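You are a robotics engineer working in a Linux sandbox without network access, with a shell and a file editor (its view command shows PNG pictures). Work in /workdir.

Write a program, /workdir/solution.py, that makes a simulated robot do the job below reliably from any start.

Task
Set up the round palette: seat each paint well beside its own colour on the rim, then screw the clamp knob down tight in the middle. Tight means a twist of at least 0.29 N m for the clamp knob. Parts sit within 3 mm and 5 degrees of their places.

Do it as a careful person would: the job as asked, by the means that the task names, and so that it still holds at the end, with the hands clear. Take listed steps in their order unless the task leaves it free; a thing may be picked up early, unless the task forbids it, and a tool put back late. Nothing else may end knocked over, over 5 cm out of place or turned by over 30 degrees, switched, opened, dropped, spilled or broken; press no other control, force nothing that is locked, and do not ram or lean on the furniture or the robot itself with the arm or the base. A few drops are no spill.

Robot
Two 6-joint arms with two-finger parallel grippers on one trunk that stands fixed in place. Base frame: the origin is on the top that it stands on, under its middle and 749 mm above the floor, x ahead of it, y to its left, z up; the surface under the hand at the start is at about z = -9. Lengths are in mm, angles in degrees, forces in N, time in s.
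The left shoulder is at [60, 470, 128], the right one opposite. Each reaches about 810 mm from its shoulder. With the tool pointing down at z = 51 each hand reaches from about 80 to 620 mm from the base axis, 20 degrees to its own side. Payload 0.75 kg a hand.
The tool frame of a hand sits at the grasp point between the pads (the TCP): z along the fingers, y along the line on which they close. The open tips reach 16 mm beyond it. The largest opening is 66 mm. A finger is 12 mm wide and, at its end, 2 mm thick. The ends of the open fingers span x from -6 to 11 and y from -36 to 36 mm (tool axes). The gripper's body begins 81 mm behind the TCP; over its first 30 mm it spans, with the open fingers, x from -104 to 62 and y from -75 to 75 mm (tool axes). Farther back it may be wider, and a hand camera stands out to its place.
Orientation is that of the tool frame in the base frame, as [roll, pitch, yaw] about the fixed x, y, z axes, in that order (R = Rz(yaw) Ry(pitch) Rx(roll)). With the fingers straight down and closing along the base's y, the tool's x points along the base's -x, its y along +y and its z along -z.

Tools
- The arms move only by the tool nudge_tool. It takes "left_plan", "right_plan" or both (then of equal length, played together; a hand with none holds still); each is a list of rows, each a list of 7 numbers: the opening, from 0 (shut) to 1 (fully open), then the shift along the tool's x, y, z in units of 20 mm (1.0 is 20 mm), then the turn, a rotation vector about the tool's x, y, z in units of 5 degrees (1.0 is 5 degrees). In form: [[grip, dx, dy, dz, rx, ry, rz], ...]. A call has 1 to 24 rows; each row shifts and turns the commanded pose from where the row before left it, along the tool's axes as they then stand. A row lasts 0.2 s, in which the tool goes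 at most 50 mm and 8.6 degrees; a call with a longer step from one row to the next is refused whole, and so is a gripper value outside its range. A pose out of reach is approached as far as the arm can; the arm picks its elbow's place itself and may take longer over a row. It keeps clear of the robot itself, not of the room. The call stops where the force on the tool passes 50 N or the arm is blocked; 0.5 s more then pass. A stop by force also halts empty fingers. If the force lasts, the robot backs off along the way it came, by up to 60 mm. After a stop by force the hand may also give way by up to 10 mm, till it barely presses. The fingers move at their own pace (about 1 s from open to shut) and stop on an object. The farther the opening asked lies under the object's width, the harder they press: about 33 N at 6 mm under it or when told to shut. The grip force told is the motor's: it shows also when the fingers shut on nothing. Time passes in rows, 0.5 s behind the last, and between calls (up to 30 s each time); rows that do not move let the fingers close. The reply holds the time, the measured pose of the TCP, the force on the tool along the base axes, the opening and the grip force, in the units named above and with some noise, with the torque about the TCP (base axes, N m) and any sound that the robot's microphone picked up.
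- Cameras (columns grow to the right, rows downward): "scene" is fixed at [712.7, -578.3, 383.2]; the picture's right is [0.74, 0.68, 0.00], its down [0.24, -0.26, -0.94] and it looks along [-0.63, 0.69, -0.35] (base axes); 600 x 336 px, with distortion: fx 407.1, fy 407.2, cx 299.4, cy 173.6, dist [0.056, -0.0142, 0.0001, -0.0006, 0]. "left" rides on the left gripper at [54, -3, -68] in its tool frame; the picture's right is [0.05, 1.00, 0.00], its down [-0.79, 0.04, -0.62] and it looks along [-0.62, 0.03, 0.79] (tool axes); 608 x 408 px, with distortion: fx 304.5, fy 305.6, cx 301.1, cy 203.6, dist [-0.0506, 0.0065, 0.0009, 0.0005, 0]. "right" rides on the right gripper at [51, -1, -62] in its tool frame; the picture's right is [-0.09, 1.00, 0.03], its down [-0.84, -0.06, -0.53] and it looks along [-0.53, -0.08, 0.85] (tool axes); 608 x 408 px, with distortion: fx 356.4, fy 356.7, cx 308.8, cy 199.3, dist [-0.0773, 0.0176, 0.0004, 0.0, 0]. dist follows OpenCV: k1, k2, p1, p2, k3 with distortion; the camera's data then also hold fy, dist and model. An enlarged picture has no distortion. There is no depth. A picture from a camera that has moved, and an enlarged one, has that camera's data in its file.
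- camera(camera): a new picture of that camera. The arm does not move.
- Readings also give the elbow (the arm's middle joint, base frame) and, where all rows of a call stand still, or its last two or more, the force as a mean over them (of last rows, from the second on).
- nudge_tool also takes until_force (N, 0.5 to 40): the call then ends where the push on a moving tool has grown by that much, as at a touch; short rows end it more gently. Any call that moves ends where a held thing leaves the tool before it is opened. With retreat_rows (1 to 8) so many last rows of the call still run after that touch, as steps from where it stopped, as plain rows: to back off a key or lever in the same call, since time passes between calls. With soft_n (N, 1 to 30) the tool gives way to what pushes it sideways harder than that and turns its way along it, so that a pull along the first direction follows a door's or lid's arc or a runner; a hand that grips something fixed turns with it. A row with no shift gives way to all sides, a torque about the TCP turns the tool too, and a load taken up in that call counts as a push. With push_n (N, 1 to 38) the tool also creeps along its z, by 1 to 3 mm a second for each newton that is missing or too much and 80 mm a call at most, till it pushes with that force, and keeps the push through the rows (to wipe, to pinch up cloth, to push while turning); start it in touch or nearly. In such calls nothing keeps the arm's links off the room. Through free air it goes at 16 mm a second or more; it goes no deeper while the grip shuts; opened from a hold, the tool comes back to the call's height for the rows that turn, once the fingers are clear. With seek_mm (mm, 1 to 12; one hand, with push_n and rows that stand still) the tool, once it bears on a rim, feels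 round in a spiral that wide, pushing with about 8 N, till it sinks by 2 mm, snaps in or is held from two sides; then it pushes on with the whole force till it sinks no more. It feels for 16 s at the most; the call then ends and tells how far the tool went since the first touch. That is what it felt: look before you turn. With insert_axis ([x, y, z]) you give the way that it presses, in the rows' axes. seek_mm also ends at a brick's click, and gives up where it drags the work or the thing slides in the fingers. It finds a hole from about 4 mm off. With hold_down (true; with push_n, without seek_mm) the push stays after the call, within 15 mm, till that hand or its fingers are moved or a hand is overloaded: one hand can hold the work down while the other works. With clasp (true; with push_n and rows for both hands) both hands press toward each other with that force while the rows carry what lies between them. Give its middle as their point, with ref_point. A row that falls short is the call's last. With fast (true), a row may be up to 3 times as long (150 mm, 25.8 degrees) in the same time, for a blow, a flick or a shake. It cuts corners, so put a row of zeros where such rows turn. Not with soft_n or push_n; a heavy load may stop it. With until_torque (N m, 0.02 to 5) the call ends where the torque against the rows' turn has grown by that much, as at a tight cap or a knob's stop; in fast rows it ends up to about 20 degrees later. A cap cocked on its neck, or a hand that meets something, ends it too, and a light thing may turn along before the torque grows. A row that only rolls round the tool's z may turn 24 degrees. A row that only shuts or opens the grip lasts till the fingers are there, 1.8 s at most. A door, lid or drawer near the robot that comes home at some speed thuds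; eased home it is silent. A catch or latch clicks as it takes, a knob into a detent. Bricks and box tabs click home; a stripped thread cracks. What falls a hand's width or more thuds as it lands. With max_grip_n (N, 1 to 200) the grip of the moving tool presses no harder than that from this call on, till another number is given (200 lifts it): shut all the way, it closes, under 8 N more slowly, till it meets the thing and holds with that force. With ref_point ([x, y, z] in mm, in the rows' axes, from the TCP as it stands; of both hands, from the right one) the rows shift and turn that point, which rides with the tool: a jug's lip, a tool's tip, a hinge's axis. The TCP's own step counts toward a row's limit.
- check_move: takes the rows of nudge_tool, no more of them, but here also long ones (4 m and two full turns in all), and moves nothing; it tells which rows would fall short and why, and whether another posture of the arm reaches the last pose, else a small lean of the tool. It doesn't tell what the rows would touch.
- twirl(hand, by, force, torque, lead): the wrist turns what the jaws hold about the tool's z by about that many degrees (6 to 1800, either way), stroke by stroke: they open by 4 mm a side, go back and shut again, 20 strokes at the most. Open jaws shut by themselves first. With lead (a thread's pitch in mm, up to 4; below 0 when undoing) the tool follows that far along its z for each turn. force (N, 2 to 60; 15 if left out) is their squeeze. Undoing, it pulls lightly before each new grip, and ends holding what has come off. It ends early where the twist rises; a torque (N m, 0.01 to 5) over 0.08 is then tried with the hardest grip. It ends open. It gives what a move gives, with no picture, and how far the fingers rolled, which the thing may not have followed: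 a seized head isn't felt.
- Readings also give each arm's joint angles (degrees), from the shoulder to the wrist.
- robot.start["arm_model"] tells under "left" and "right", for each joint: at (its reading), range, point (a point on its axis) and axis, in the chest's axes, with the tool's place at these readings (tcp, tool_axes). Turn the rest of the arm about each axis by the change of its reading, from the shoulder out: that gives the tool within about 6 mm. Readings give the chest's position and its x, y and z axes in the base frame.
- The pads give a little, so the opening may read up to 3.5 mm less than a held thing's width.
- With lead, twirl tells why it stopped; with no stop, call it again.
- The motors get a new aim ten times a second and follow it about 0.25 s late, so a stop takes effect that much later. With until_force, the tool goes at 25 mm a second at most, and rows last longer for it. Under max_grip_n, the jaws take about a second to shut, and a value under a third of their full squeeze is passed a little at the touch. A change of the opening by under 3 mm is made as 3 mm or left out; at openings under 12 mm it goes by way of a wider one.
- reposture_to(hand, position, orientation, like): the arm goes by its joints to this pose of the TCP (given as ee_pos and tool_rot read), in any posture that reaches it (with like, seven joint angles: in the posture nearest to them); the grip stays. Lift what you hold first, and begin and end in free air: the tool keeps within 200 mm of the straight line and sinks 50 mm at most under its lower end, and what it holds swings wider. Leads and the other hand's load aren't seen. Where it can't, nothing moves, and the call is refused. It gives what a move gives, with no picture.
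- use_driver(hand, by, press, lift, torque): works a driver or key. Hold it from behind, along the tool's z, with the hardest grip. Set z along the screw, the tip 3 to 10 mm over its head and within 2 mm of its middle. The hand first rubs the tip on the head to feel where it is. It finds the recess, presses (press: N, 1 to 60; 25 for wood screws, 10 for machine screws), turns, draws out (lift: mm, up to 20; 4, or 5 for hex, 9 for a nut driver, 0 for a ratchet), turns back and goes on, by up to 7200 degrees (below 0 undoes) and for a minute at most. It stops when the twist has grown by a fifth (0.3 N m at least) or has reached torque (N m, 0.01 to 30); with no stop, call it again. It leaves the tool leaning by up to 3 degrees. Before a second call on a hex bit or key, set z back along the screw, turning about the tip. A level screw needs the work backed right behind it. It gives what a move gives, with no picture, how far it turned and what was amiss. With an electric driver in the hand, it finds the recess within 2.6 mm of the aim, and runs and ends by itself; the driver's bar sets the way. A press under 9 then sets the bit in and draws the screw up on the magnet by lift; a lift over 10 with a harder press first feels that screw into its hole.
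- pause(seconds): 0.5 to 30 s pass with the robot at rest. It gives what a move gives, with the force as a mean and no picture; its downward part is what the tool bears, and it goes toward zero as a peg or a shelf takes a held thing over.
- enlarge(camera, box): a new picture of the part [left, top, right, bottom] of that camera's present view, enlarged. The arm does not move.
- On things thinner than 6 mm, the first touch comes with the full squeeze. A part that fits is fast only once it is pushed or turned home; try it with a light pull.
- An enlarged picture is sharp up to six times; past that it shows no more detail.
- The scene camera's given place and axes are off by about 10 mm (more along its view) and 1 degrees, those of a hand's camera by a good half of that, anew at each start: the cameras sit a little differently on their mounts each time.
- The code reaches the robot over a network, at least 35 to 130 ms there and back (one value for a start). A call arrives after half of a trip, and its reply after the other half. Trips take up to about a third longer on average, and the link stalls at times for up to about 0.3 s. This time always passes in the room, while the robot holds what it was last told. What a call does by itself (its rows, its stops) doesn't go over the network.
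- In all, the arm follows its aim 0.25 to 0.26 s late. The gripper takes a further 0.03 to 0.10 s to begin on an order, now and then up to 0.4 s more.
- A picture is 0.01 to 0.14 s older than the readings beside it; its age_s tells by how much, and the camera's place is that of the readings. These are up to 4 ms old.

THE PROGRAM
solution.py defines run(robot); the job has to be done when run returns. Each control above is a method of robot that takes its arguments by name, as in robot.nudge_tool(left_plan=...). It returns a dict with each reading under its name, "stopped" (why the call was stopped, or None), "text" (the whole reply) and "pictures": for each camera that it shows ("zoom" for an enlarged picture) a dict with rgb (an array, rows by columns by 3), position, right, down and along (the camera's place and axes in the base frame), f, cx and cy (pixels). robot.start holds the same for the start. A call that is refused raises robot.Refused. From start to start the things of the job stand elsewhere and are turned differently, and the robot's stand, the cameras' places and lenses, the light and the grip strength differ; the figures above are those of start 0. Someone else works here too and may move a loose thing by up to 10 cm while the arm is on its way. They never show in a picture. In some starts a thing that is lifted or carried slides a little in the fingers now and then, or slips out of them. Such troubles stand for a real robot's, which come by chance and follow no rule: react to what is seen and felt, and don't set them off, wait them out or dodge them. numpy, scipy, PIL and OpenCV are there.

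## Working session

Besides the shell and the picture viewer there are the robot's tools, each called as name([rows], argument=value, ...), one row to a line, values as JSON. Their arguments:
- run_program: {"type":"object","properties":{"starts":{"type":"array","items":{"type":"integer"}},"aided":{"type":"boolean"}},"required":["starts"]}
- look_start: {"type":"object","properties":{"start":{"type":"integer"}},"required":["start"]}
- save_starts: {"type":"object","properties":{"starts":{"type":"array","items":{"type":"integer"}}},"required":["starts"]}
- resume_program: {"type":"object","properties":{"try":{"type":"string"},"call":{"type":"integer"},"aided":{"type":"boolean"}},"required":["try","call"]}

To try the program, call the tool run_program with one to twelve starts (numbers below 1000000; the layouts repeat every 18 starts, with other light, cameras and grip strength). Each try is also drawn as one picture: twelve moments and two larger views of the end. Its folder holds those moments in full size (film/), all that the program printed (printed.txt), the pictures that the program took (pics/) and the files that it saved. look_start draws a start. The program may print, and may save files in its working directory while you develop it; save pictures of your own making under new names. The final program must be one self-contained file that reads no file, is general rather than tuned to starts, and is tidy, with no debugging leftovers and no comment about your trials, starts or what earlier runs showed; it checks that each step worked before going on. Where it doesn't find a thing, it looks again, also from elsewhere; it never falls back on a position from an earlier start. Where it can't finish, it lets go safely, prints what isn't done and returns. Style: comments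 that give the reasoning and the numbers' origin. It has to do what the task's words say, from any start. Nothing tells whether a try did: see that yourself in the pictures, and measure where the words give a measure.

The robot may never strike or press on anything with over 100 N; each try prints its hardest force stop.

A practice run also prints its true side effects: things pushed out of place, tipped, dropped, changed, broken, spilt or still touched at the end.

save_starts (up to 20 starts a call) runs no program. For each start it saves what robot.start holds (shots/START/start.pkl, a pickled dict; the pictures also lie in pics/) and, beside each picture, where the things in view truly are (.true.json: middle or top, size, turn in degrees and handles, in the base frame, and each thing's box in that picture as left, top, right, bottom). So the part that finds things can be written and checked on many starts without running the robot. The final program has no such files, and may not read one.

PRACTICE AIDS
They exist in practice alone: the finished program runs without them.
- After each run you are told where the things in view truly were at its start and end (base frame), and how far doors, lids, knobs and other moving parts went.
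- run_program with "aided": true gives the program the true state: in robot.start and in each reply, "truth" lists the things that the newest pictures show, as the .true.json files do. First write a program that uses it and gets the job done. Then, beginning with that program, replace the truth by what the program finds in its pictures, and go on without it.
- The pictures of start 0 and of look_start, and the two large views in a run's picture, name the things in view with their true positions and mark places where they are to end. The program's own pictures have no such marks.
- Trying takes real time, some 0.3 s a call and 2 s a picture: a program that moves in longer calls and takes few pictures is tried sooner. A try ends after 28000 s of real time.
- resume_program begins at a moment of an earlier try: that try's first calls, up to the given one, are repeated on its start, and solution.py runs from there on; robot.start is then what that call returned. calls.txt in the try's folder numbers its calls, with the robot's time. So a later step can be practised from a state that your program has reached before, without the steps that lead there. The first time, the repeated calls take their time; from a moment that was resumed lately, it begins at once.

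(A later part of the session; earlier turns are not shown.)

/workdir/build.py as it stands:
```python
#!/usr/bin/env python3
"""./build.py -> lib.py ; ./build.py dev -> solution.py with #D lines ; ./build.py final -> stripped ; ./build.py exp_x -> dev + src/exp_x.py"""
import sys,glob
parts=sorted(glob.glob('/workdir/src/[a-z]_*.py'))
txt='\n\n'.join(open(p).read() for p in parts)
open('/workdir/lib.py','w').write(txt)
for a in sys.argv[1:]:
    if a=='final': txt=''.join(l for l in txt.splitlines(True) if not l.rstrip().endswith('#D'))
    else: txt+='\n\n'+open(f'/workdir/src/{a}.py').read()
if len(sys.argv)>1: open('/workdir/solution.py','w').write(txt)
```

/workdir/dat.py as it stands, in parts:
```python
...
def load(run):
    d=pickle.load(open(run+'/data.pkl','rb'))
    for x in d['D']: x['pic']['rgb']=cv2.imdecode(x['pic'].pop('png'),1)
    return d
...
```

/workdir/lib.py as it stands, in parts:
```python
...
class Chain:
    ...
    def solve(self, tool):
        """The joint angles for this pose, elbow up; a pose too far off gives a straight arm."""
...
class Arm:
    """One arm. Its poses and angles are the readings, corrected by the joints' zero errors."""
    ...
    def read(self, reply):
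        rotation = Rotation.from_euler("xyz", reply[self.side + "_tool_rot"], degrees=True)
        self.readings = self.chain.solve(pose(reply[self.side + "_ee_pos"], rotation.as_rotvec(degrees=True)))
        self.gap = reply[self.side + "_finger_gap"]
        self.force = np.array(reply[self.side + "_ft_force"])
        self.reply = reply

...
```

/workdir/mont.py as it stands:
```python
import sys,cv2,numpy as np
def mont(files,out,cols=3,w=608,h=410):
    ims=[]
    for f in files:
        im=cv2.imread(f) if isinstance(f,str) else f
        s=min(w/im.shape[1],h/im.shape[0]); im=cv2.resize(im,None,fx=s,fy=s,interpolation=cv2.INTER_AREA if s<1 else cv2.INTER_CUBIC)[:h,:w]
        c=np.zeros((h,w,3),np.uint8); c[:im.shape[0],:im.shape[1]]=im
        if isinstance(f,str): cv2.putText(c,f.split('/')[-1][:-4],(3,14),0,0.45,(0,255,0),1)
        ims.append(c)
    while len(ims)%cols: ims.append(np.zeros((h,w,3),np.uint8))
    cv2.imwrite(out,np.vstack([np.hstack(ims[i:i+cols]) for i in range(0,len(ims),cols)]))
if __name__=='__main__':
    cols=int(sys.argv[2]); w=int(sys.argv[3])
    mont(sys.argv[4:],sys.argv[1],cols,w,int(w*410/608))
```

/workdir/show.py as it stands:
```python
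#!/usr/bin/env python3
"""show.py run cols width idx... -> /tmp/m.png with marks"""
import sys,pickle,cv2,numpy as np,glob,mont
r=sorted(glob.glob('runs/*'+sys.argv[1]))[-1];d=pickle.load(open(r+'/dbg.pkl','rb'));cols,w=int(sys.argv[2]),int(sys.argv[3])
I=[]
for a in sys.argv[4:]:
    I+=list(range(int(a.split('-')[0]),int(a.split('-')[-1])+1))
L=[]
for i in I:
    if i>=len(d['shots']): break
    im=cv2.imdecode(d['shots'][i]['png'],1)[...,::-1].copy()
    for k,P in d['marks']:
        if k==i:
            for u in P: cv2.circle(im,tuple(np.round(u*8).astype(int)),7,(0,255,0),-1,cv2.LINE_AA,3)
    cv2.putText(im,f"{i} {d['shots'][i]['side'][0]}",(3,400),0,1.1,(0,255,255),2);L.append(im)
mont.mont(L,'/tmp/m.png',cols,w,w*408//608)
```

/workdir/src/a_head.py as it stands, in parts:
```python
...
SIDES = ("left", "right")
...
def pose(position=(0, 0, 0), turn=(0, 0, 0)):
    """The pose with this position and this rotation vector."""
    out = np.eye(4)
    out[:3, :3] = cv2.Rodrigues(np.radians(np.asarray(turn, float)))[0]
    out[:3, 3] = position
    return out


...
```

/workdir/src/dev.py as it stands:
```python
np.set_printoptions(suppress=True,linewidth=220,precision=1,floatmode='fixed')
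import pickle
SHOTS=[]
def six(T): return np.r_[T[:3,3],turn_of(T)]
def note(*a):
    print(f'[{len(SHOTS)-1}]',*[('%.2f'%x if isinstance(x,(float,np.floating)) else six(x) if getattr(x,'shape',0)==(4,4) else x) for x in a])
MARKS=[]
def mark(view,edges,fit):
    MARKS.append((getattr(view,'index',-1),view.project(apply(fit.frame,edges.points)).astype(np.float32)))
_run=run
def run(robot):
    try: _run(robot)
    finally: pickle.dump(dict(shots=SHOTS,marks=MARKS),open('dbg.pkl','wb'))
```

run_program(starts=[0])

```text
start 0: the program ran to its end; ended at 237 s after 209 calls; force stops 0; side effects: none; picture: runs/009_start0/film.png
truly, at the start (base frame, mm): round palette middle [266.0, 30.0, 15.0], turned -66.0 degrees; scarlet paint well middle [229.0, -157.0, 8.0], turned -90.0 degrees; gamboge paint well middle [318.0, -206.0, 8.0], turned 156.0 degrees; lemon yellow paint well middle [501.0, -93.0, 2.0], turned -92.0 degrees; phthalo blue paint well middle [206.0, 241.0, 8.0], turned 118.0 degrees; ultramarine paint well middle [260.0, 355.0, 8.0], turned 80.0 degrees; permanent rose paint well middle [353.0, 254.0, 8.0], turned 9.0 degrees; clamp knob middle [224.0, -239.0, 9.0], turned 128.0 degrees; knob tray middle [307.0, -181.0, -2.0], turned -78.0 degrees; well tray middle [266.0, 299.0, -2.0], turned -77.0 degrees
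truly, at the end (base frame, mm): round palette middle [266.0, 30.0, 15.0], turned -66.0 degrees; scarlet paint well middle [309.0, 25.0, 18.0], turned -95.0 degrees; gamboge paint well middle [285.0, -10.0, 18.0], turned -155.0 degrees; lemon yellow paint well middle [241.0, -7.0, 18.0], turned 145.0 degrees; phthalo blue paint well middle [226.0, 32.0, 23.0], turned 85.0 degrees; ultramarine paint well middle [251.0, 65.0, 23.0], turned 24.0 degrees; permanent rose paint well middle [292.0, 65.0, 18.0], turned -36.0 degrees; clamp knob middle [224.0, -239.0, 9.0], turned 128.0 degrees; well tray middle [266.0, 299.0, -2.0], turned -77.0 degrees; knob tray middle [307.0, -181.0, -2.0], turned -78.0 degrees
0.95 0.81 3.89
[42]   at [-0.1  0.1  0.7  0.0  0.3 -0.1] [ 0.0 -1.8  2.4]
[43]   held [ 0.5  0.2  1.1 -1.0 -0.1 -1.4] 0.92 0.53 2.60 [-0.2  0.2 -4.6]
[44]   held [ 1.0 -1.2  2.7 -1.5 -3.0 -0.4] 0.84 0.54 2.60 [-0.4  1.3  1.6]
[44]   palette [ 0.4 -0.2  0.9  0.0 -0.1  1.0] 0.89 0.14
[44]   OFF [ 1.4 -3.7 32.6 -2.0 -3.1 -1.5]
[45]   held [-1.2  1.3 -2.4  2.3  1.7  0.4] 0.90 0.53 2.60 [-0.2 -0.3  2.5]
[45]   palette [-0.4  0.2  0.2  0.2 -0.6 -0.3] 0.84 0.15
[45]   OFF [-1.1  2.6  9.2  2.3  1.4  0.5]
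[46]   held [ 0.1 -0.0  0.0  0.0  0.0  0.0] 0.92 0.53 2.60 [-2.7  7.1  6.6]
[46]   palette [ 0.2 -0.2 -0.3  0.4 -0.7 -0.3] 0.89 0.15
[46]   OFF [-1.3  3.1  7.3  1.5  0.5  0.3]
[47]   palette [-0.4  0.0  0.7  0.2 -0.4 -0.1] 0.76 0.17
[47]   END [-2.3 -0.2  3.6  6.0  3.1  0.3] 0.98
[47] == ultramarine left 0
[49]   well [-0.4 -0.2 -0.5  0.4 -0.1 -0.2] 0.94 0.81 3.48
[49]   at [-0.1  0.4  2.8  0.3  0.3 -0.0] [-0.7  1.0 -3.8]
[50]   held [ 0.2  0.5 -2.2 -0.0 -0.3 -2.4] 0.83 0.55 2.60 [-0.2  0.2 -5.6]
[51]   held [ 0.4 -0.5  2.2  3.8 -3.1  0.3] 0.89 0.56 2.60 [-2.4  4.3  1.2]
[51]   palette [-0.4 -0.6 -0.3 -0.4 -0.3  0.3] 0.75 0.13
[51]   OFF [ 4.2 -1.0 28.1  3.0 -5.2 -0.4]
[52]   held [-0.1  0.1  0.2  1.3 -1.5  0.1] 0.88 0.56 2.60 [ 1.0 -2.9 -3.9]
[52]   palette [-0.4  0.4 -0.4 -0.2 -0.2  0.2] 0.86 0.11
[52]   OFF [-2.9 -0.1 13.7  1.0 -0.6  0.0]
[53]   held [ 0.3 -0.1 -0.2 -6.2  2.5 -0.2] 0.86 0.56 2.60 [ 0.9 -0.7 15.1]
[53]   palette [-0.2  0.7 -0.8 -0.1 -0.2  0.9] 0.87 0.11
[53]   OFF [-2.6 -2.4  6.5 -6.3  3.3 -0.9]
[54]   palette [ 0.3  0.1  0.9  0.0 -0.1 -1.2] 0.73 0.18
[54]   END [ 5.6 -6.5  8.6  1.0 -0.6 -0.8] 0.53
[54] == permanent rose left 0
[56]   well [-0.1 -0.4 -0.9 -0.2  0.1 -0.0] 0.96 0.81 4.17
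[56]   at [ 0.4 -0.1 -0.6  0.3 -0.3  0.3] [ 1.6 -0.3  2.2]
[57]   held [ 0.1 -0.6  1.1 -0.6  1.2  2.4] 0.97 0.50 2.60 [ 0.7  0.0 -4.5]
[58]   held [ 0.2  0.4  1.0  0.7 -1.6  0.2] 0.88 0.50 2.60 [-0.5  1.0  2.1]
[58]   palette [ 1.2  0.0 -0.6 -0.1  0.2 -0.4] 0.87 0.14
[58]   OFF [-2.7  3.7 32.7  0.9 -2.8  0.3]
[59]   held [-0.1 -0.2 -0.5 -0.3  0.6 -0.2] 0.92 0.51 2.60 [ 4.8 -8.6 -1.8]
[59]   palette [-0.3  0.1  0.6 -0.2  0.2 -0.2] 0.95 0.10
[59]   OFF [-1.3 -1.3 10.5 -0.5  0.5 -0.2]
[60]   held [-0.1 -0.3 -0.7 -0.1  1.1 -0.2] 0.70 0.52 2.60 [-0.2 -1.2  1.3]
[60]   palette [ 0.2  0.1  0.1 -0.5  0.2  0.1] 0.92 0.09
[60]   OFF [ 0.4 -1.1 -0.0 -0.2  1.2 -0.3]
[61]   palette [-0.3  0.1  0.1 -0.4  0.3 -0.1] 0.90 0.12
[61]   END [  1.2   5.3   8.9   8.7 -13.1  -5.9] 0.40
```

```bash
cd /workdir && head -66 runs/009_start0/printed.txt; ./show.py 009_start0 4 400 18-23 44-47 51-54 60 61
```

```text
[0] mount left [-0.5 -1.3  2.4  0.1 -0.3 -0.0] 1.00
[10] mount right [ 5.4  0.9 -3.9 -0.1 -0.0 -0.5] 1.00
[19] calibrated 8 [266.0  30.4  14.0   0.0   0.0  -6.3] 187.86 0.70 [ 0.6 -0.2  0.1 -1.5 -0.4 -2.5] [-1.0 -0.4  0.2  2.6  0.3 -1.7]
[19] phthalo blue [ 203.6  240.2   19.1   -0.0   -0.0 -152.7]
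[19] ultramarine [259.5 353.1  18.7   0.0   0.0 169.4]
[19] permanent rose [350.2 252.2  19.1   0.0   0.0  98.3]
[19] scarlet [ 229.3 -156.1   17.5    0.0    0.0   -0.6]
[19] gamboge [ 318.6 -207.2   17.6   -0.0   -0.0 -114.6]
[19] lemon yellow [501.6 -98.7  14.9   0.0   0.0  -2.3]
[19] knob [ 223.6 -236.6   -7.4    0.2   -0.1   -0.0] 6 [0 5 4 3 2 1]
[19] == scarlet right 0
[21]   well [-0.1  0.7 -0.2  0.0 -0.2 -0.0] 1.00 0.81 3.67
[21]   at [-0.6  0.1 -0.1  0.1  0.2 -0.2] [0.8 1.1 4.0]
[22]   held [ 0.3  0.6  1.6  0.2 -0.1 -0.5] 1.00 0.54 2.60 [ 0.6 -0.3 -4.9]
[23]   held [ 0.0 -0.1  0.1 -0.1 -0.3  0.1] 0.95 0.54 2.60 [1.3 1.3 1.5]
[23]   palette [0.4 0.2 0.8 0.2 0.2 0.7] 0.87 0.16
[23]   OFF [-0.0  0.1 31.6 -0.5 -0.2 -0.2]
[24]   held [-0.1  0.1 -0.1  0.6 -0.3 -0.0] 0.95 0.55 2.60 [ -7.1 -13.7  -1.2]
[24]   palette [-0.0  0.4 -0.7  0.2 -0.3 -0.2] 0.87 0.08
[24]   OFF [ 1.0 -2.4  5.8 -0.2  0.1  0.0]
[25]   held [-0.0  0.1 -0.3 -0.1  0.8 -0.2] 0.94 0.55 2.60 [-2.3 -6.1  0.7]
[25]   palette [ 0.0  0.4  0.4  0.1 -0.1 -0.3] 0.90 0.10
[25]   OFF [ 0.2 -0.4  0.0 -0.0  0.6 -0.0]
[26]   palette [-0.1 -0.6  0.8 -0.1  0.4  0.2] 0.86 0.19
[26]   END [ 0.2 -0.3 -0.9  0.2 -0.4 -0.1] 0.98
[26] == gamboge right 0
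[28]   well [-0.4  0.5 -0.7  0.1  0.1  0.2] 0.97 0.81 4.48
[28]   at [ 0.4 -0.0 -0.5  0.1 -0.2 -0.1] [1.3 1.1 3.3]
[29]   held [ 0.2  0.8  1.6  0.6 -0.2  0.1] 0.98 0.55 2.60 [ 0.1 -0.2 -5.2]
[30]   held [ 0.1  0.8 -0.8 -1.4  0.1  2.6] 0.92 0.53 2.60 [-0.7  0.7  1.4]
[30]   palette [ 0.7  0.8 -0.9 -0.1 -0.0 -0.3] 0.89 0.16
[30]   OFF [-0.8  0.3 31.7 -1.8  0.0  2.9]
[31]   held [ 0.0 -0.0  0.1  0.2 -0.1 -0.1] 0.90 0.53 2.60 [-3.9 -9.3 -0.3]
[31]   palette [-0.3 -1.0 -0.5 -0.5 -0.2  0.1] 0.92 0.13
[31]   OFF [-0.3  0.6 11.0  0.2  0.1  0.2]
[32]   held [-0.1  0.1 -0.1  0.2  0.1 -0.1] 0.92 0.53 2.60 [ 0.7 -1.4  7.0]
[32]   palette [ 0.7  0.5  0.2 -0.1 -0.1 -0.3] 0.95 0.10
[32]   OFF [-1.0 -0.3  3.7  0.3 -0.2  0.1]
[33]   palette [-0.8 -0.4  0.6  0.1 -0.0  0.3] 0.91 0.17
[33]   END [-0.8 -0.0 -0.5  0.1  0.3 -0.2] 0.95
[33] == lemon yellow right -12
[35]   well [-0.1 -0.1 -0.3  0.5  0.3  0.0] 1.00 0.86 -1.23
[35]   at [ 1.3 -0.7 -1.2 -0.0 -0.2 -0.2] [3.8 2.2 2.3]
[36]   held [-0.5  1.4  0.9  1.2  1.8  2.7] 0.91 0.55 2.60 [ 2.8  1.6 -4.6]
[37]   held [ 2.6 -3.5  1.8 -2.1  4.2 -2.2] 0.65 0.58 2.60 [1.5 1.0 1.4]
[37]   palette [ 0.0 -0.8 -0.9 -0.1 -0.1  0.0] 0.91 0.14
[37]   OFF [ 0.3 -4.9 41.9 -1.6  5.1 -2.4]
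[38]   held [-0.1 -0.2  2.5  0.0 -6.5  1.1] 0.87 0.58 2.60 [ 2.4  5.5 -1.3]
[38]   palette [-0.6 -0.7  0.8  0.1  0.0 -0.1] 0.87 0.08
[38]   OFF [-0.3 -0.6 12.5  0.2 -6.3  1.2]
[39]   held [ 0.0  0.2 -0.1 -0.4  0.8 -0.3] 0.85 0.58 2.60 [1.4 7.7 1.4]
[39]   palette [ 0.7  0.6 -0.1  0.1  0.0  0.1] 0.81 0.07
[39]   OFF [ 1.5 -2.6  2.2 -0.9  0.8 -0.4]
[40]   palette [-0.1  0.2 -0.3 -0.1  0.0 -0.1] 0.96 0.12
[40]   END [-0.7  0.0 -0.3  0.0  0.5 -0.1] 0.99
[40] == phthalo blue left 0
[42]   well [-0.2 -0.6 -0.1  0.2 -0.6  0.0] 0.95 0.81 3.89
[42]   at [-0.1  0.1  0.7  0.0  0.3 -0.1] [ 0.0 -1.8  2.4]
[43]   held [ 0.5  0.2  1.1 -1.0 -0.1 -1.4] 0.92 0.53 2.60 [-0.2  0.2 -4.6]
[44]   held [ 1.0 -1.2  2.7 -1.5 -3.0 -0.4] 0.84 0.54 2.60 [-0.4  1.3  1.6]
[44]   palette [ 0.4 -0.2  0.9  0.0 -0.1  1.0] 0.89 0.14
[44]   OFF [ 1.4 -3.7 32.6 -2.0 -3.1 -1.5]
[45]   held [-1.2  1.3 -2.4  2.3  1.7  0.4] 0.90 0.53 2.60 [-0.2 -0.3  2.5]
[45]   palette [-0.4  0.2  0.2  0.2 -0.6 -0.3] 0.84 0.15
[45]   OFF [-1.1  2.6  9.2  2.3  1.4  0.5]
[46]   held [ 0.1 -0.0  0.0  0.0  0.0  0.0] 0.92 0.53 2.60 [-2.7  7.1  6.6]
```

View /tmp/m.png

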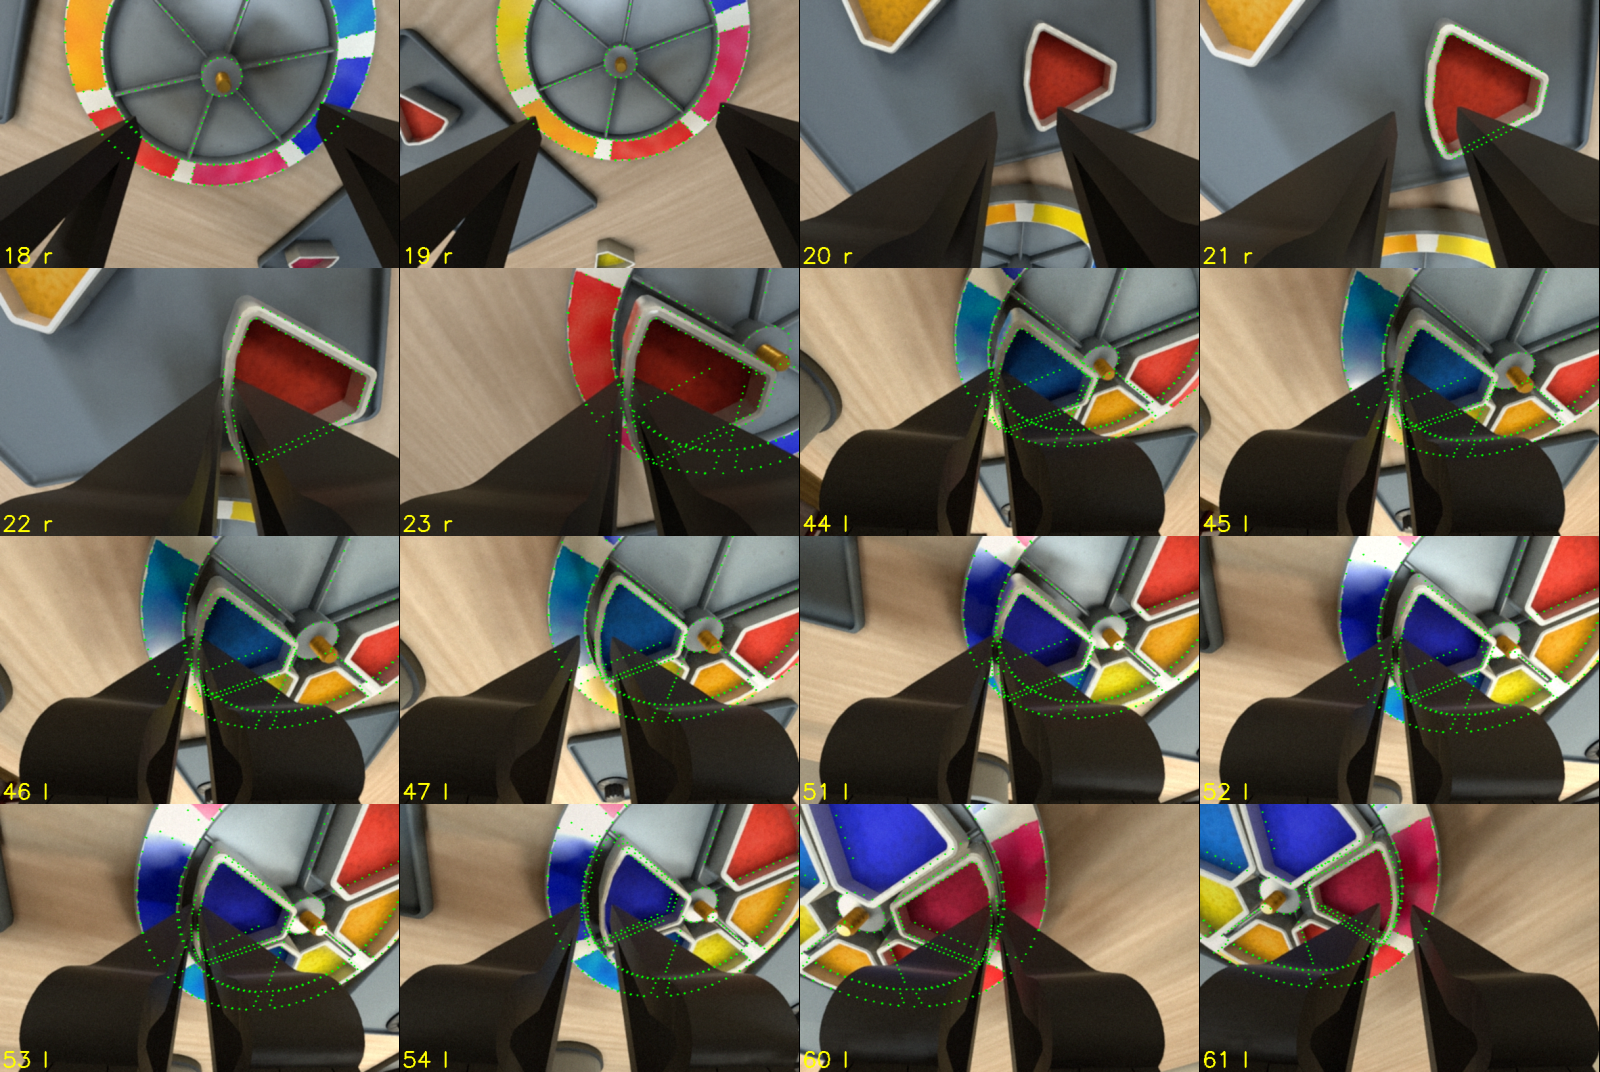

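```bash
cd /workdir && ls runs/009_start0 runs/009_start0/pics | head -20; sed -n 1,4p runs/009_start0/calls.txt | cut -c1-300; cat >> src/dev.py <<'E'
LOG=[]
class Spy:
    def __init__(s,r): s.r=r;s.start=r.start;s.Refused=r.Refused
    def __getattr__(s,n):
        def f(**k):
            o=getattr(s.r,n)(**k)
            if n not in('camera',): LOG.append((n,k,{a:b for a,b in o.items() if a!='pictures'},len(SHOTS)))
            return o
        return f
def run(robot):
    try: _run(Spy(robot))
    finally: pickle.dump(dict(shots=SHOTS,marks=MARKS,log=LOG,start={k:v for k,v in robot.start.items() if k!='pictures'}),open('dbg.pkl','wb'))
E
python3 - <<'E'
s=open('/workdir/src/dev.py').read()
a=s.index('def run(robot)');b=s.index('LOG=[]');open('/workdir/src/dev.py','w').write(s[:a]+s[b:])
E
./build.py dev
```

```text
runs/009_start0:
calls.txt
dbg.pkl
film
film.png
pics
printed.txt
solution.py

runs/009_start0/pics:
000_left.json
000_left.png
000_right.json
000_right.png
000_scene.json
000_scene.png
006_left.json
006_left.png
009_left.json
009_left.png
1 0.1 s check_move
2 2.6 s nudge_tool
3 2.7 s check_move
4 7.0 s nudge_tool
```

run_program(starts=[0,4,7], aided=true)

```text
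start 0: the program ran to its end; ended at 239 s after 212 calls; force stops 0; side effects: none; picture: runs/010_start0/film.png
truly, at the start (base frame, mm): round palette middle [266.0, 30.0, 15.0], turned -66.0 degrees; scarlet paint well middle [229.0, -157.0, 8.0], turned -90.0 degrees; gamboge paint well middle [318.0, -206.0, 8.0], turned 156.0 degrees; lemon yellow paint well middle [501.0, -93.0, 2.0], turned -92.0 degrees; phthalo blue paint well middle [206.0, 241.0, 8.0], turned 118.0 degrees; ultramarine paint well middle [260.0, 355.0, 8.0], turned 80.0 degrees; permanent rose paint well middle [353.0, 254.0, 8.0], turned 9.0 degrees; clamp knob middle [224.0, -239.0, 9.0], turned 128.0 degrees; knob tray middle [307.0, -181.0, -2.0], turned -78.0 degrees; well tray middle [266.0, 299.0, -2.0], turned -77.0 degrees
truly, at the end (base frame, mm): round palette middle [266.0, 30.0, 15.0], turned -66.0 degrees; scarlet paint well middle [309.0, 25.0, 18.0], turned -96.0 degrees; gamboge paint well middle [284.0, -9.0, 18.0], turned -156.0 degrees; lemon yellow paint well middle [241.0, -7.0, 18.0], turned 145.0 degrees; phthalo blue paint well middle [226.0, 32.0, 22.0], turned 85.0 degrees; ultramarine paint well middle [248.0, 68.0, 18.0], turned 25.0 degrees; permanent rose paint well middle [292.0, 65.0, 18.0], turned -36.0 degrees; clamp knob middle [224.0, -239.0, 9.0], turned 128.0 degrees; well tray middle [266.0, 299.0, -2.0], turned -77.0 degrees; knob tray middle [307.0, -181.0, -2.0], turned -78.0 degrees
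 -0.6 -0.1] 0.98 0.81 3.78
[42]   at [ 0.2 -0.4 -0.6 -0.2 -0.2  0.3] [-2.0  5.6 -0.2]
[43]   held [ 0.5  0.1  1.8 -0.9 -0.3 -1.3] 0.93 0.52 2.60 [ 0.9  0.0 -5.4]
[44]   held [-0.0 -0.0  0.1  0.2 -0.6 -0.0] 0.84 0.52 2.60 [-1.3  3.4  0.1]
[44]   palette [ 0.2 -0.3 -1.0  0.6 -0.3  0.4] 0.81 0.15
[44]   OFF [ 1.5 -2.6 30.2 -0.3 -1.3 -0.9]
[45]   held [ 0.3 -0.3  0.7  0.2 -1.2 -0.1] 0.90 0.52 2.60 [ 3.0 -9.5 -1.9]
[45]   palette [ 0.1  0.4  2.0 -0.0 -0.3  0.3] 0.77 0.18
[45]   OFF [ 0.0  0.6 11.0 -0.2 -1.1 -0.4]
[46]   held [-0.4  0.4 -0.9  0.7  1.1  0.2] 0.93 0.52 2.60 [ 1.0 -0.3 11.2]
[46]   palette [-0.0 -0.1 -0.5  0.2 -0.7 -0.1] 0.88 0.15
[46]   OFF [-1.4  3.2  6.7  1.7  0.9  0.3]
[47]   palette [-0.1 -0.1  0.2  0.2 -0.5 -0.1] 0.71 0.16
[47]   END [-2.2 -0.4  3.7  6.4  2.8  0.3] 0.99
[47] == ultramarine left 0
[49]   well [-0.3 -0.5  0.0  0.5 -0.2  0.0] 0.92 0.81 4.17
[49]   at [ 0.1  0.1 -0.4 -0.1 -0.4 -0.1] [ 0.1 -0.8  2.0]
[50]   held [ 0.2  0.6  1.6 -0.4  0.7 -1.7] 0.83 0.51 2.60 [ 0.3  1.0 -5.4]
[51]   held [ 0.2 -1.4  0.1  0.4 -0.8 -2.8] 0.92 0.54 2.20 [0.0 0.1 2.7]
[51]   palette [-0.9  0.8 -1.6 -0.2 -0.4 -0.1] 0.71 0.15
[51]   OFF [ 1.0 -1.3 30.6 -0.3 -1.8 -3.4]
[52]   held [-0.1  0.0  0.3  0.5 -1.1  0.0] 0.89 0.54 2.20 [ 1.4 -5.5 -2.0]
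[52]   palette [ 0.1 -0.4  0.7 -0.1 -0.1  0.4] 0.84 0.11
[52]   OFF [ 0.7  0.3 10.6 -0.1 -0.7 -0.2]
[53]   held [ 0.0  0.1  0.1 -0.2 -0.0 -0.2] 0.87 0.53 2.20 [ 0.3 -1.7 11.0]
[53]   palette [ 0.1 -0.1  0.2  0.1 -0.0 -0.0] 0.88 0.09
[53]   OFF [ 0.4 -0.5  0.3 -0.0 -0.0 -0.3]
[54]   palette [-0.4  0.1  0.2 -0.4 -0.2 -0.1] 0.90 0.16
[54]   END [-0.5 -0.2 -1.0  0.1 -0.2 -0.3] 0.94
[54] == permanent rose left 0
[56]   well [ 0.2 -0.5 -0.4 -0.3  0.1  0.0] 0.99 0.80 4.54
[56]   at [-0.4 -0.0 -0.7  0.0 -0.2  0.2] [ 1.4 -0.4  3.0]
[57]   held [ 0.1 -1.0  0.7 -0.4  1.3  0.2] 0.93 0.51 2.60 [ 0.8 -0.6 -5.4]
[58]   held [-0.0 -0.1 -0.0  0.4 -0.1 -0.0] 0.85 0.51 2.60 [0.5 0.3 1.7]
[58]   palette [ 1.9  0.1 -0.7 -0.2  0.0 -0.6] 0.89 0.13
[58]   OFF [-0.7  2.6 31.9  0.3 -0.7  0.6]
[59]   held [ 0.1  0.2  0.4 -0.0 -0.9  0.3] 0.95 0.51 2.60 [ 4.4 -9.0 -1.8]
[59]   palette [-0.2  0.2  0.3 -0.1  0.1  0.2] 0.90 0.10
[59]   OFF [ 0.6 -1.2 11.3 -0.2 -0.5  0.2]
[60]   held [-0.1 -0.1 -0.2 -0.3  0.2 -0.1] 0.97 0.51 2.60 [-0.4 -1.3  3.1]
[60]   palette [-0.0  0.1  0.3 -0.3  0.1 -0.3] 0.97 0.09
[60]   OFF [ 0.1 -0.5 -0.2 -0.3 -0.1 -0.1]
[61]   palette [-0.4 -0.1  0.3 -0.1  0.1  0.0] 0.87 0.14
[61]   END [ 0.2 -0.4 -1.0 -0.3  0.5 -0.1] 0.94

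start 4: the program ran to its end; ended at 261 s after 218 calls; force stops 0; side effects: none; picture: runs/010_start4/film.png
truly, at the start (base frame, mm): round palette middle [232.0, -61.0, 19.0], turned -106.0 degrees; scarlet paint well middle [191.0, -231.0, 13.0], turned -156.0 degrees; gamboge paint well middle [226.0, 135.0, 13.0], turned 101.0 degrees; lemon yellow paint well middle [317.0, -240.0, 13.0], turned -7.0 degrees; phthalo blue paint well middle [278.0, 225.0, 13.0], turned 153.0 degrees; ultramarine paint well middle [257.0, -315.0, 13.0], turned -5.0 degrees; permanent rose paint well middle [304.0, 132.0, 13.0], turned -43.0 degrees; clamp knob middle [181.0, -329.0, 14.0], turned 144.0 degrees; well tray middle [286.0, 178.0, 3.0], turned -89.0 degrees; knob tray middle [258.0, -275.0, 3.0], turned -87.0 degrees
truly, at the end (base frame, mm): round palette middle [233.0, -64.0, 19.0], turned -106.0 degrees; scarlet paint well middle [261.0, -93.0, 22.0], turned -136.0 degrees; gamboge paint well middle [222.0, -104.0, 22.0], turned 165.0 degrees; lemon yellow paint well middle [193.0, -75.0, 22.0], turned 105.0 degrees; phthalo blue paint well middle [207.0, -38.0, 26.0], turned 45.0 degrees; ultramarine paint well middle [245.0, -24.0, 22.0], turned -16.0 degrees; permanent rose paint well middle [273.0, -53.0, 22.0], turned -76.0 degrees; clamp knob middle [181.0, -329.0, 14.0], turned 144.0 degrees; knob tray middle [258.0, -275.0, 3.0], turned -87.0 degrees; well tray middle [286.0, 178.0, 3.0], turned -89.0 degrees
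1] 1.00 0.78 4.39
[42]   at [ 0.1 -1.0  1.2 -0.1 -0.1 -0.1] [ 0.7  0.5 -5.4]
[43]   held [ 0.4  0.5 -1.9  0.1 -0.3  1.1] 0.98 0.54 2.40 [-0.3  0.8 -5.3]
[44]   held [ 1.0 -0.8  2.8 -1.9 -4.0 -0.4] 0.92 0.53 2.40 [-0.6 -0.3  3.4]
[44]   palette [-1.7 -0.9  0.7 -0.4 -0.3  0.3] 0.90 0.10
[44]   OFF [-2.3 -3.0 32.6 -2.7 -4.7 -0.7]
[45]   held [ 0.1 -0.1  0.8  2.1 -1.8 -0.1] 0.94 0.53 2.40 [-2.7  8.7  0.2]
[45]   palette [-0.3 -0.4  0.0 -0.7 -0.3 -0.7] 0.90 0.10
[45]   OFF [ 0.4  0.7 12.2  2.0 -2.1  0.6]
[46]   held [ 0.2 -0.4  0.2 -0.9  0.7  0.4] 0.94 0.53 2.40 [-0.3 -0.3 15.5]
[46]   palette [ 0.4 -2.4 -0.2 -0.6 -0.4 -1.0] 0.81 0.09
[46]   OFF [-1.5  1.6 11.6 -0.1  1.3  1.5]
[47]   palette [ 0.2  0.1  0.2  0.0 -0.4  2.0] 0.85 0.12
[47]   END [-2.8  0.1  0.9  2.9 -7.2  0.7] 0.87
[47] == ultramarine right 0
[49]   well [ 0.2 -0.5  0.6 -0.4  0.4  0.1] 0.96 0.81 3.93
[49]   at [ 0.5 -2.0  2.4 -0.5 -0.4  0.2] [ 4.7  3.5 -2.5]
[50]   held [ 0.1  0.3 -2.9  0.5  1.2  2.9] 0.95 0.52 2.20 [-0.1  0.3 -5.5]
[51]   held [ 0.1  0.1  0.1  0.3 -0.2 -0.1] 0.93 0.52 2.20 [-1.8 -5.8  1.3]
[51]   palette [ 2.2  2.0 -0.9  0.1 -0.1  0.1] 0.91 0.14
[51]   OFF [-3.8  0.0 26.9 -0.0  1.2 -0.5]
[52]   held [-0.1 -0.1 -0.3 -0.0  0.3  0.1] 1.00 0.52 2.20 [ 0.4  0.7 -3.8]
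[52]   palette [ 0.3 -0.1 -0.1  0.0  0.0  0.1] 0.90 0.11
[52]   OFF [-0.1  0.1 10.5 -0.1  0.3  0.2]
[53]   held [-0.1 -0.0  0.0 -0.2  0.0  0.1] 0.98 0.52 2.20 [-0.4 -1.2  2.2]
[53]   palette [-0.1  0.3 -0.3 -0.1 -0.0  0.0] 0.74 0.07
[53]   OFF [ 0.3 -0.7  1.1 -0.1  0.0 -0.5]
[54]   palette [-0.5 -0.3  1.2  0.2  0.2 -0.2] 0.88 0.15
[54]   END [ 0.6 -0.4 -1.0 -1.5  0.9 -0.2] 1.00
[54] == permanent rose left -12
[56]   well [-0.1 -0.6 -0.3 -0.2  0.1  0.1] 0.99 0.69 3.36
[56]   at [ 1.0 -0.2  1.2 -0.0  0.2 -0.0] [-0.2  0.5 -5.2]
[57]   held [ 0.1 -0.2 -1.9 -0.2  1.7  0.8] 0.92 0.56 2.40 [-0.3  0.3 -5.4]
[58]   held [ 0.2  0.5  0.7  0.4 -0.6  0.3] 0.95 0.55 2.40 [-2.2  5.8  0.8]
[58]   palette [-0.2  1.1  0.1  0.1  0.1 -0.0] 0.89 0.05
[58]   OFF [ 0.4  1.1 27.6  1.6 -1.1  0.1]
[59]   held [ 0.0  0.0  0.1 -0.2 -0.8  0.1] 0.89 0.55 2.40 [-2.1  2.0 -4.4]
[59]   palette [-0.1 -0.9 -0.5  0.3  0.2 -0.0] 0.90 0.05
[59]   OFF [ 1.0  0.1 14.2 -0.6 -1.0 -0.1]
[60]   held [-0.1 -0.3 -0.3 -0.4  0.0 -0.1] 0.92 0.55 2.40 [-3.4  9.4  2.9]
[60]   palette [-0.2  0.3  0.5  0.2  0.1 -0.6] 1.00 0.08
[60]   OFF [ 0.3 -0.0 -0.6 -0.3  0.1  0.6]
[61]   palette [ 0.1  0.1 -0.1  0.2  0.2  0.3] 0.93 0.10
[61]   END [ 0.1 -0.1 -1.0 -0.3 -0.5  0.4] 0.94

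start 7: the program crashed; ended at 105 s after 79 calls; force stops 0; side effects: none; picture: runs/010_start7/film.png
truly, at the start (base frame, mm): round palette middle [174.0, 38.0, 18.0], turned -74.0 degrees; scarlet paint well middle [153.0, -180.0, 11.0], turned 136.0 degrees; gamboge paint well middle [116.0, 207.0, 11.0], turned 32.0 degrees; lemon yellow paint well middle [407.0, -157.0, 5.0], turned 169.0 degrees; phthalo blue paint well middle [426.0, 80.0, 5.0], turned 123.0 degrees; ultramarine paint well middle [208.0, 332.0, 11.0], turned 113.0 degrees; permanent rose paint well middle [222.0, -222.0, 11.0], turned 152.0 degrees; clamp knob middle [132.0, -246.0, 11.0], turned -89.0 degrees; knob tray middle [213.0, -196.0, 0.0], turned -87.0 degrees; well tray middle [176.0, 270.0, 0.0], turned -86.0 degrees
truly, at the end (base frame, mm): round palette middle [174.0, 38.0, 18.0], turned -74.0 degrees; scarlet paint well middle [167.0, -90.0, 14.0], turned 179.0 degrees; gamboge paint well middle [116.0, 207.0, 11.0], turned 32.0 degrees; lemon yellow paint well middle [407.0, -157.0, 5.0], turned 169.0 degrees; phthalo blue paint well middle [426.0, 80.0, 5.0], turned 123.0 degrees; ultramarine paint well middle [208.0, 332.0, 11.0], turned 113.0 degrees; permanent rose paint well middle [222.0, -222.0, 11.0], turned 152.0 degrees; clamp knob middle [132.0, -246.0, 11.0], turned -89.0 degrees; knob tray middle [213.0, -196.0, 0.0], turned -87.0 degrees; well tray middle [176.0, 270.0, 0.0], turned -86.0 degrees
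[0] mount left [ 6.0  0.3 -0.8  0.2 -0.2  0.0] 1.00
[10] mount right [-1.1 -1.5 -2.0  0.2 -0.3 -0.7] 0.96
[19] calibrated 8 [182.3  38.5  17.9   0.0   0.0 -14.3] 200.34 0.61 [-0.5  0.7 -0.1 -1.1 -0.9 -0.5] [ 0.3  0.5 -0.3 -1.4 -2.4  1.9]
[19] ultramarine [ 213.0  337.5   20.3   -0.0   -0.0 -157.6]
[19] phthalo blue [ 427.2   87.0   15.7   -0.0   -0.0 -147.8]
[19] gamboge [126.1 212.9  20.1   0.0   0.0 121.7]
[19] scarlet [ 157.9 -178.1   21.7   -0.0   -0.0 -134.7]
[19] permanent rose [ 233.4 -225.0   22.2   -0.0   -0.0 -118.7]
[19] lemon yellow [ 408.0 -151.8   18.9   -0.0   -0.0 -101.3]
[19] knob [ 138.8 -245.3   -3.3    0.0    0.2    0.0] 6 [0 5 4 3 2 1]
[19] == scarlet right 0
[21]   well [ 0.0 -0.6 -0.3  0.3 -0.2  0.1] 0.98 0.81 4.70
[21]   at [-0.5 -0.4  1.6 -0.2  0.2 -0.4] [-0.3  0.3 -4.0]
[22]   held [ 0.3  0.5 -2.5  0.5 -0.3 -0.4] 1.00 0.57 2.70 [-0.1  0.4 -5.7]
Traceback (most recent call last):
  File "solution.py", line 942, in run
    try: _run(Spy(robot))
         ~~~~^^^^^^^^^^^^
  File "solution.py", line 917, in run
    job.do_well(paint)
    ~~~~~~~~~~~^^^^^^^
  File "solution.py", line 893, in do_well
    hand.travel(shift(z=kit.well_height + 12) @ seat @ inverse(held))
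    ~~~~~~~~~~~^^^^^^^^^^^^^^^^^^^^^^^^^^^^^^^^^^^^^^^^^^^^^^^^^^^^^^
  File "solution.py", line 742, in travel
    raise Trouble(f"the {self.side} arm did not get to {target[:3, 3].round()}: {stopped}")
<run_path>.Trouble: the right arm did not get to [251.0  24.0  78.0]: stopped in row 12 (right hand): the held thing left the tool; the commanded pose is now the measured one
```

```bash
cd /workdir && cat > lag.py <<'E'
from dat import *
import sys
def table(r):
    d=pickle.load(open(r+'/dbg.pkl','rb'))
    class R: start=d['start']
    out={}
    for h in SIDES:
        a=Arm(R,h);cmd=a.tool;T=[]
        for n,k,o,i in d['log']:
            if n=='nudge_tool' and h+'_plan' in k:
                b=a.readings;path=[a.chain.solve(cmd)]
                for row in k[h+'_plan']: cmd=cmd@pose(np.array(row[1:4])*20,np.array(row[4:])*5);path.append(a.chain.solve(cmd))
                a.read(o)
                if o['stopped']: cmd=a.tool
                T.append((i,len(k[h+'_plan']),a.readings,a.readings-b,path[-1]-a.readings,path[-1]-path[0],a.force))
        out[h]=T
    return out
if __name__=='__main__':
    np.set_printoptions(formatter={'float':lambda x:'%6.2f'%x})
    for i,n,q,dq,lag,dc,f in table(sys.argv[1])[sys.argv[2]][:int(sys.argv[3])]:
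        print('%2d %2d'%(i,n),'elb %3d'%q[2],'dq',dq.clip(-9,9),'lag',lag)
E
python3 lag.py runs/010_start4 right 46
```

```text
 0 17 elb 105 dq [ -9.00  -9.00   9.00   0.91  -7.17  -9.00] lag [  0.85  -0.20  -0.24  -1.06   0.68   0.75]
11  5 elb  93 dq [  6.10   4.33  -9.00  -1.17   9.00   1.18] lag [  1.38   0.80  -1.17  -0.64   0.56   1.11]
12 12 elb  94 dq [  9.00  -2.90   1.30  -8.05  -2.60  -9.00] lag [  1.12   0.05   0.06  -0.58   0.31   0.15]
13  8 elb  61 dq [ -9.00   9.00  -9.00  -0.35   3.89  -3.77] lag [  0.36   0.81  -1.65  -1.01   0.86   0.26]
14 19 elb  74 dq [  9.00  -9.00   9.00  -3.52  -9.00  -9.00] lag [  0.34   0.04  -0.39  -0.22   0.44  -0.20]
15 17 elb  68 dq [  9.00   5.10  -5.59   9.00   9.00   9.00] lag [ -0.06   0.75  -0.77   0.60   0.42   0.16]
16  7 elb  78 dq [ -9.00   3.83   9.00   0.77  -9.00  -0.61] lag [ -0.04   0.57   0.32   0.30  -0.05   0.01]
17 18 elb  86 dq [  2.42   6.29   8.05  -0.35  -9.00  -9.00] lag [  0.41   0.69   0.35   0.28  -0.22  -0.22]
18 22 elb  90 dq [  1.30   2.77   4.22   0.21  -6.89   9.00] lag [  0.45   0.43   0.40   0.29  -0.06   0.48]
19 16 elb  85 dq [ -0.06  -2.57  -4.87  -0.11   7.03   9.00] lag [ -0.25   1.04  -0.03   0.23   0.10   0.30]
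20 18 elb 105 dq [ -9.00  -9.00   9.00   1.06   9.00  -9.00] lag [  1.03  -0.26   0.06  -1.10   0.28   0.95]
20 11 elb 128 dq [  9.00   9.00   9.00  -5.73  -9.00   9.00] lag [  0.74   0.47   0.23  -0.04   0.30   0.43]
21  4 elb 132 dq [  0.19   3.21   4.35   0.48  -8.82  -0.62] lag [ -0.07   0.71   0.29   0.16   0.22  -0.02]
22  5 elb 134 dq [ -0.14   3.17   1.41  -0.52  -4.15   1.14] lag [  0.02   0.63   0.47   0.11   0.01   0.13]
22  1 elb 134 dq [ -0.05   0.03   0.31   0.16  -0.49  -0.73] lag [  0.08   0.60   0.38   0.17   0.20  -0.17]
22  1 elb 134 dq [ -0.12   0.06   0.14   0.33  -0.18  -0.63] lag [  0.20   0.54   0.23  -0.16   0.37   0.46]
22  5 elb 132 dq [  0.09  -3.81  -2.18  -0.20   5.68   0.09] lag [  0.14  -0.44  -0.46   0.03   0.48   0.38]
23  9 elb  93 dq [  1.95   9.00  -9.00   0.69   9.00  -9.00] lag [  0.62   0.63   0.32   0.16   0.03   0.14]
24  5 elb  94 dq [  0.46   1.54   1.12  -0.22  -2.80   0.52] lag [  0.52   0.41   0.84   0.02  -0.59   0.31]
24  1 elb  95 dq [  0.06  -0.31   0.82  -0.31  -1.08  -0.13] lag [ -0.09  -0.83   0.58   0.24  -0.19  -0.49]
25  4 elb  96 dq [ -0.39   1.05   0.70   0.73  -1.69  -1.12] lag [  0.06   0.86   0.28   0.13   0.16   0.09]
26  1 elb  96 dq [ -0.16   0.26   0.09  -0.12   0.08  -0.01] lag [  0.22   0.60   0.18   0.25   0.08   0.11]
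26  4 elb  94 dq [ -0.02  -1.62  -1.80   0.16   3.53   0.31] lag [  0.23  -1.02  -0.41   0.07   0.26   0.45]
27 13 elb  49 dq [  9.00   9.00  -9.00   9.00   1.15  -9.00] lag [  0.20   0.32  -0.56   0.42   0.03  -0.01]
28  6 elb  35 dq [ -2.69   9.00  -9.00   0.27   2.69   1.09] lag [ -0.11  -0.40   1.03   0.41  -1.05   0.32]
29  5 elb  39 dq [  0.22  -0.45   4.11   0.05  -4.97  -0.90] lag [  0.42  -1.57   2.29   0.55  -1.40  -0.35]
29  2 elb  41 dq [  0.04  -0.09   1.75  -0.08  -1.27  -0.03] lag [  0.39  -1.45   1.33   0.73  -0.41  -0.40]
29  1 elb  39 dq [ -0.02   0.50  -1.60   0.45   1.78  -0.48] lag [ -0.09  -0.61   1.40   0.47  -1.11   0.04]
29  1 elb  41 dq [ -0.01  -0.35   1.22  -0.28  -1.32   0.87] lag [ -0.08  -2.01   1.54   0.34  -0.74   0.22]
29  1 elb  41 dq [ -0.01  -0.30   0.57  -0.30  -0.29   0.28] lag [ -0.08  -1.71   0.97   0.64  -0.45  -0.06]
29  5 elb  38 dq [  0.01  -0.61  -3.22   0.01   4.13   0.38] lag [ -0.12  -1.95   0.35   0.29  -0.48   0.38]
30 15 elb  97 dq [ -9.00  -9.00   9.00   9.00   9.00  -9.00] lag [ -0.01   0.55   0.32   0.14   0.09  -0.09]
31  7 elb  98 dq [  0.01   2.64   1.07  -0.01  -2.21  -1.28] lag [ -0.06   0.56   0.44   0.16   0.16  -0.17]
31  1 elb  98 dq [  0.00   0.19  -0.05   0.01   0.03  -0.14] lag [ -0.06   0.45   0.49   0.02   0.13  -0.03]
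31  1 elb  98 dq [  0.01  -0.12  -0.01   0.02   0.06  -0.05] lag [ -0.11  -0.90   0.49  -0.08   0.08   0.76]
31  1 elb  98 dq [ -0.00   0.01  -0.04  -0.06   0.08   0.59] lag [ -0.17  -0.91   0.57  -0.11  -0.06   0.35]
32  4 elb 100 dq [  0.41   0.11   2.21   0.36  -4.14  -1.09] lag [  0.20   0.52   0.76  -0.13  -0.15   0.22]
33  1 elb 100 dq [  0.01   0.12   0.15  -0.05  -0.12   0.04] lag [  0.19   0.40   0.61  -0.08  -0.03   0.18]
33  4 elb  99 dq [  0.04  -2.21  -1.29  -0.56   3.29   1.47] lag [  0.17  -0.79  -0.37  -0.05   0.21   0.66]
34 24 elb 105 dq [ -9.00  -9.00   6.06  -9.00  -6.98   9.00] lag [ -0.11  -0.64   0.56  -0.29  -0.07   0.54]
34  6 elb 107 dq [ -1.68  -1.18   2.01  -4.04  -2.32   9.00] lag [ -0.07  -0.70   0.44  -0.56   0.18   0.68]
35  5 elb 110 dq [  0.01   3.95   3.37  -0.39  -7.02   0.35] lag [ -0.23   0.38   0.67  -0.32  -0.04   0.35]
36  4 elb 112 dq [  0.02   2.02   1.42  -0.44  -3.50   0.09] lag [  0.56   0.28   0.65  -0.55   0.01   0.77]
36  1 elb 112 dq [  0.28  -0.20   0.09  -0.18  -0.12   0.60] lag [  0.58  -1.01   0.61  -0.60   0.10   0.67]
36  1 elb 112 dq [  0.07  -0.05  -0.07  -0.26   0.07   0.02] lag [  0.51  -0.95   0.68  -0.34   0.02   0.65]
36  5 elb 110 dq [  0.05  -2.72  -1.55   0.18   4.48  -0.37] lag [  0.48  -0.82  -0.34  -0.35   0.20   0.37]
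```

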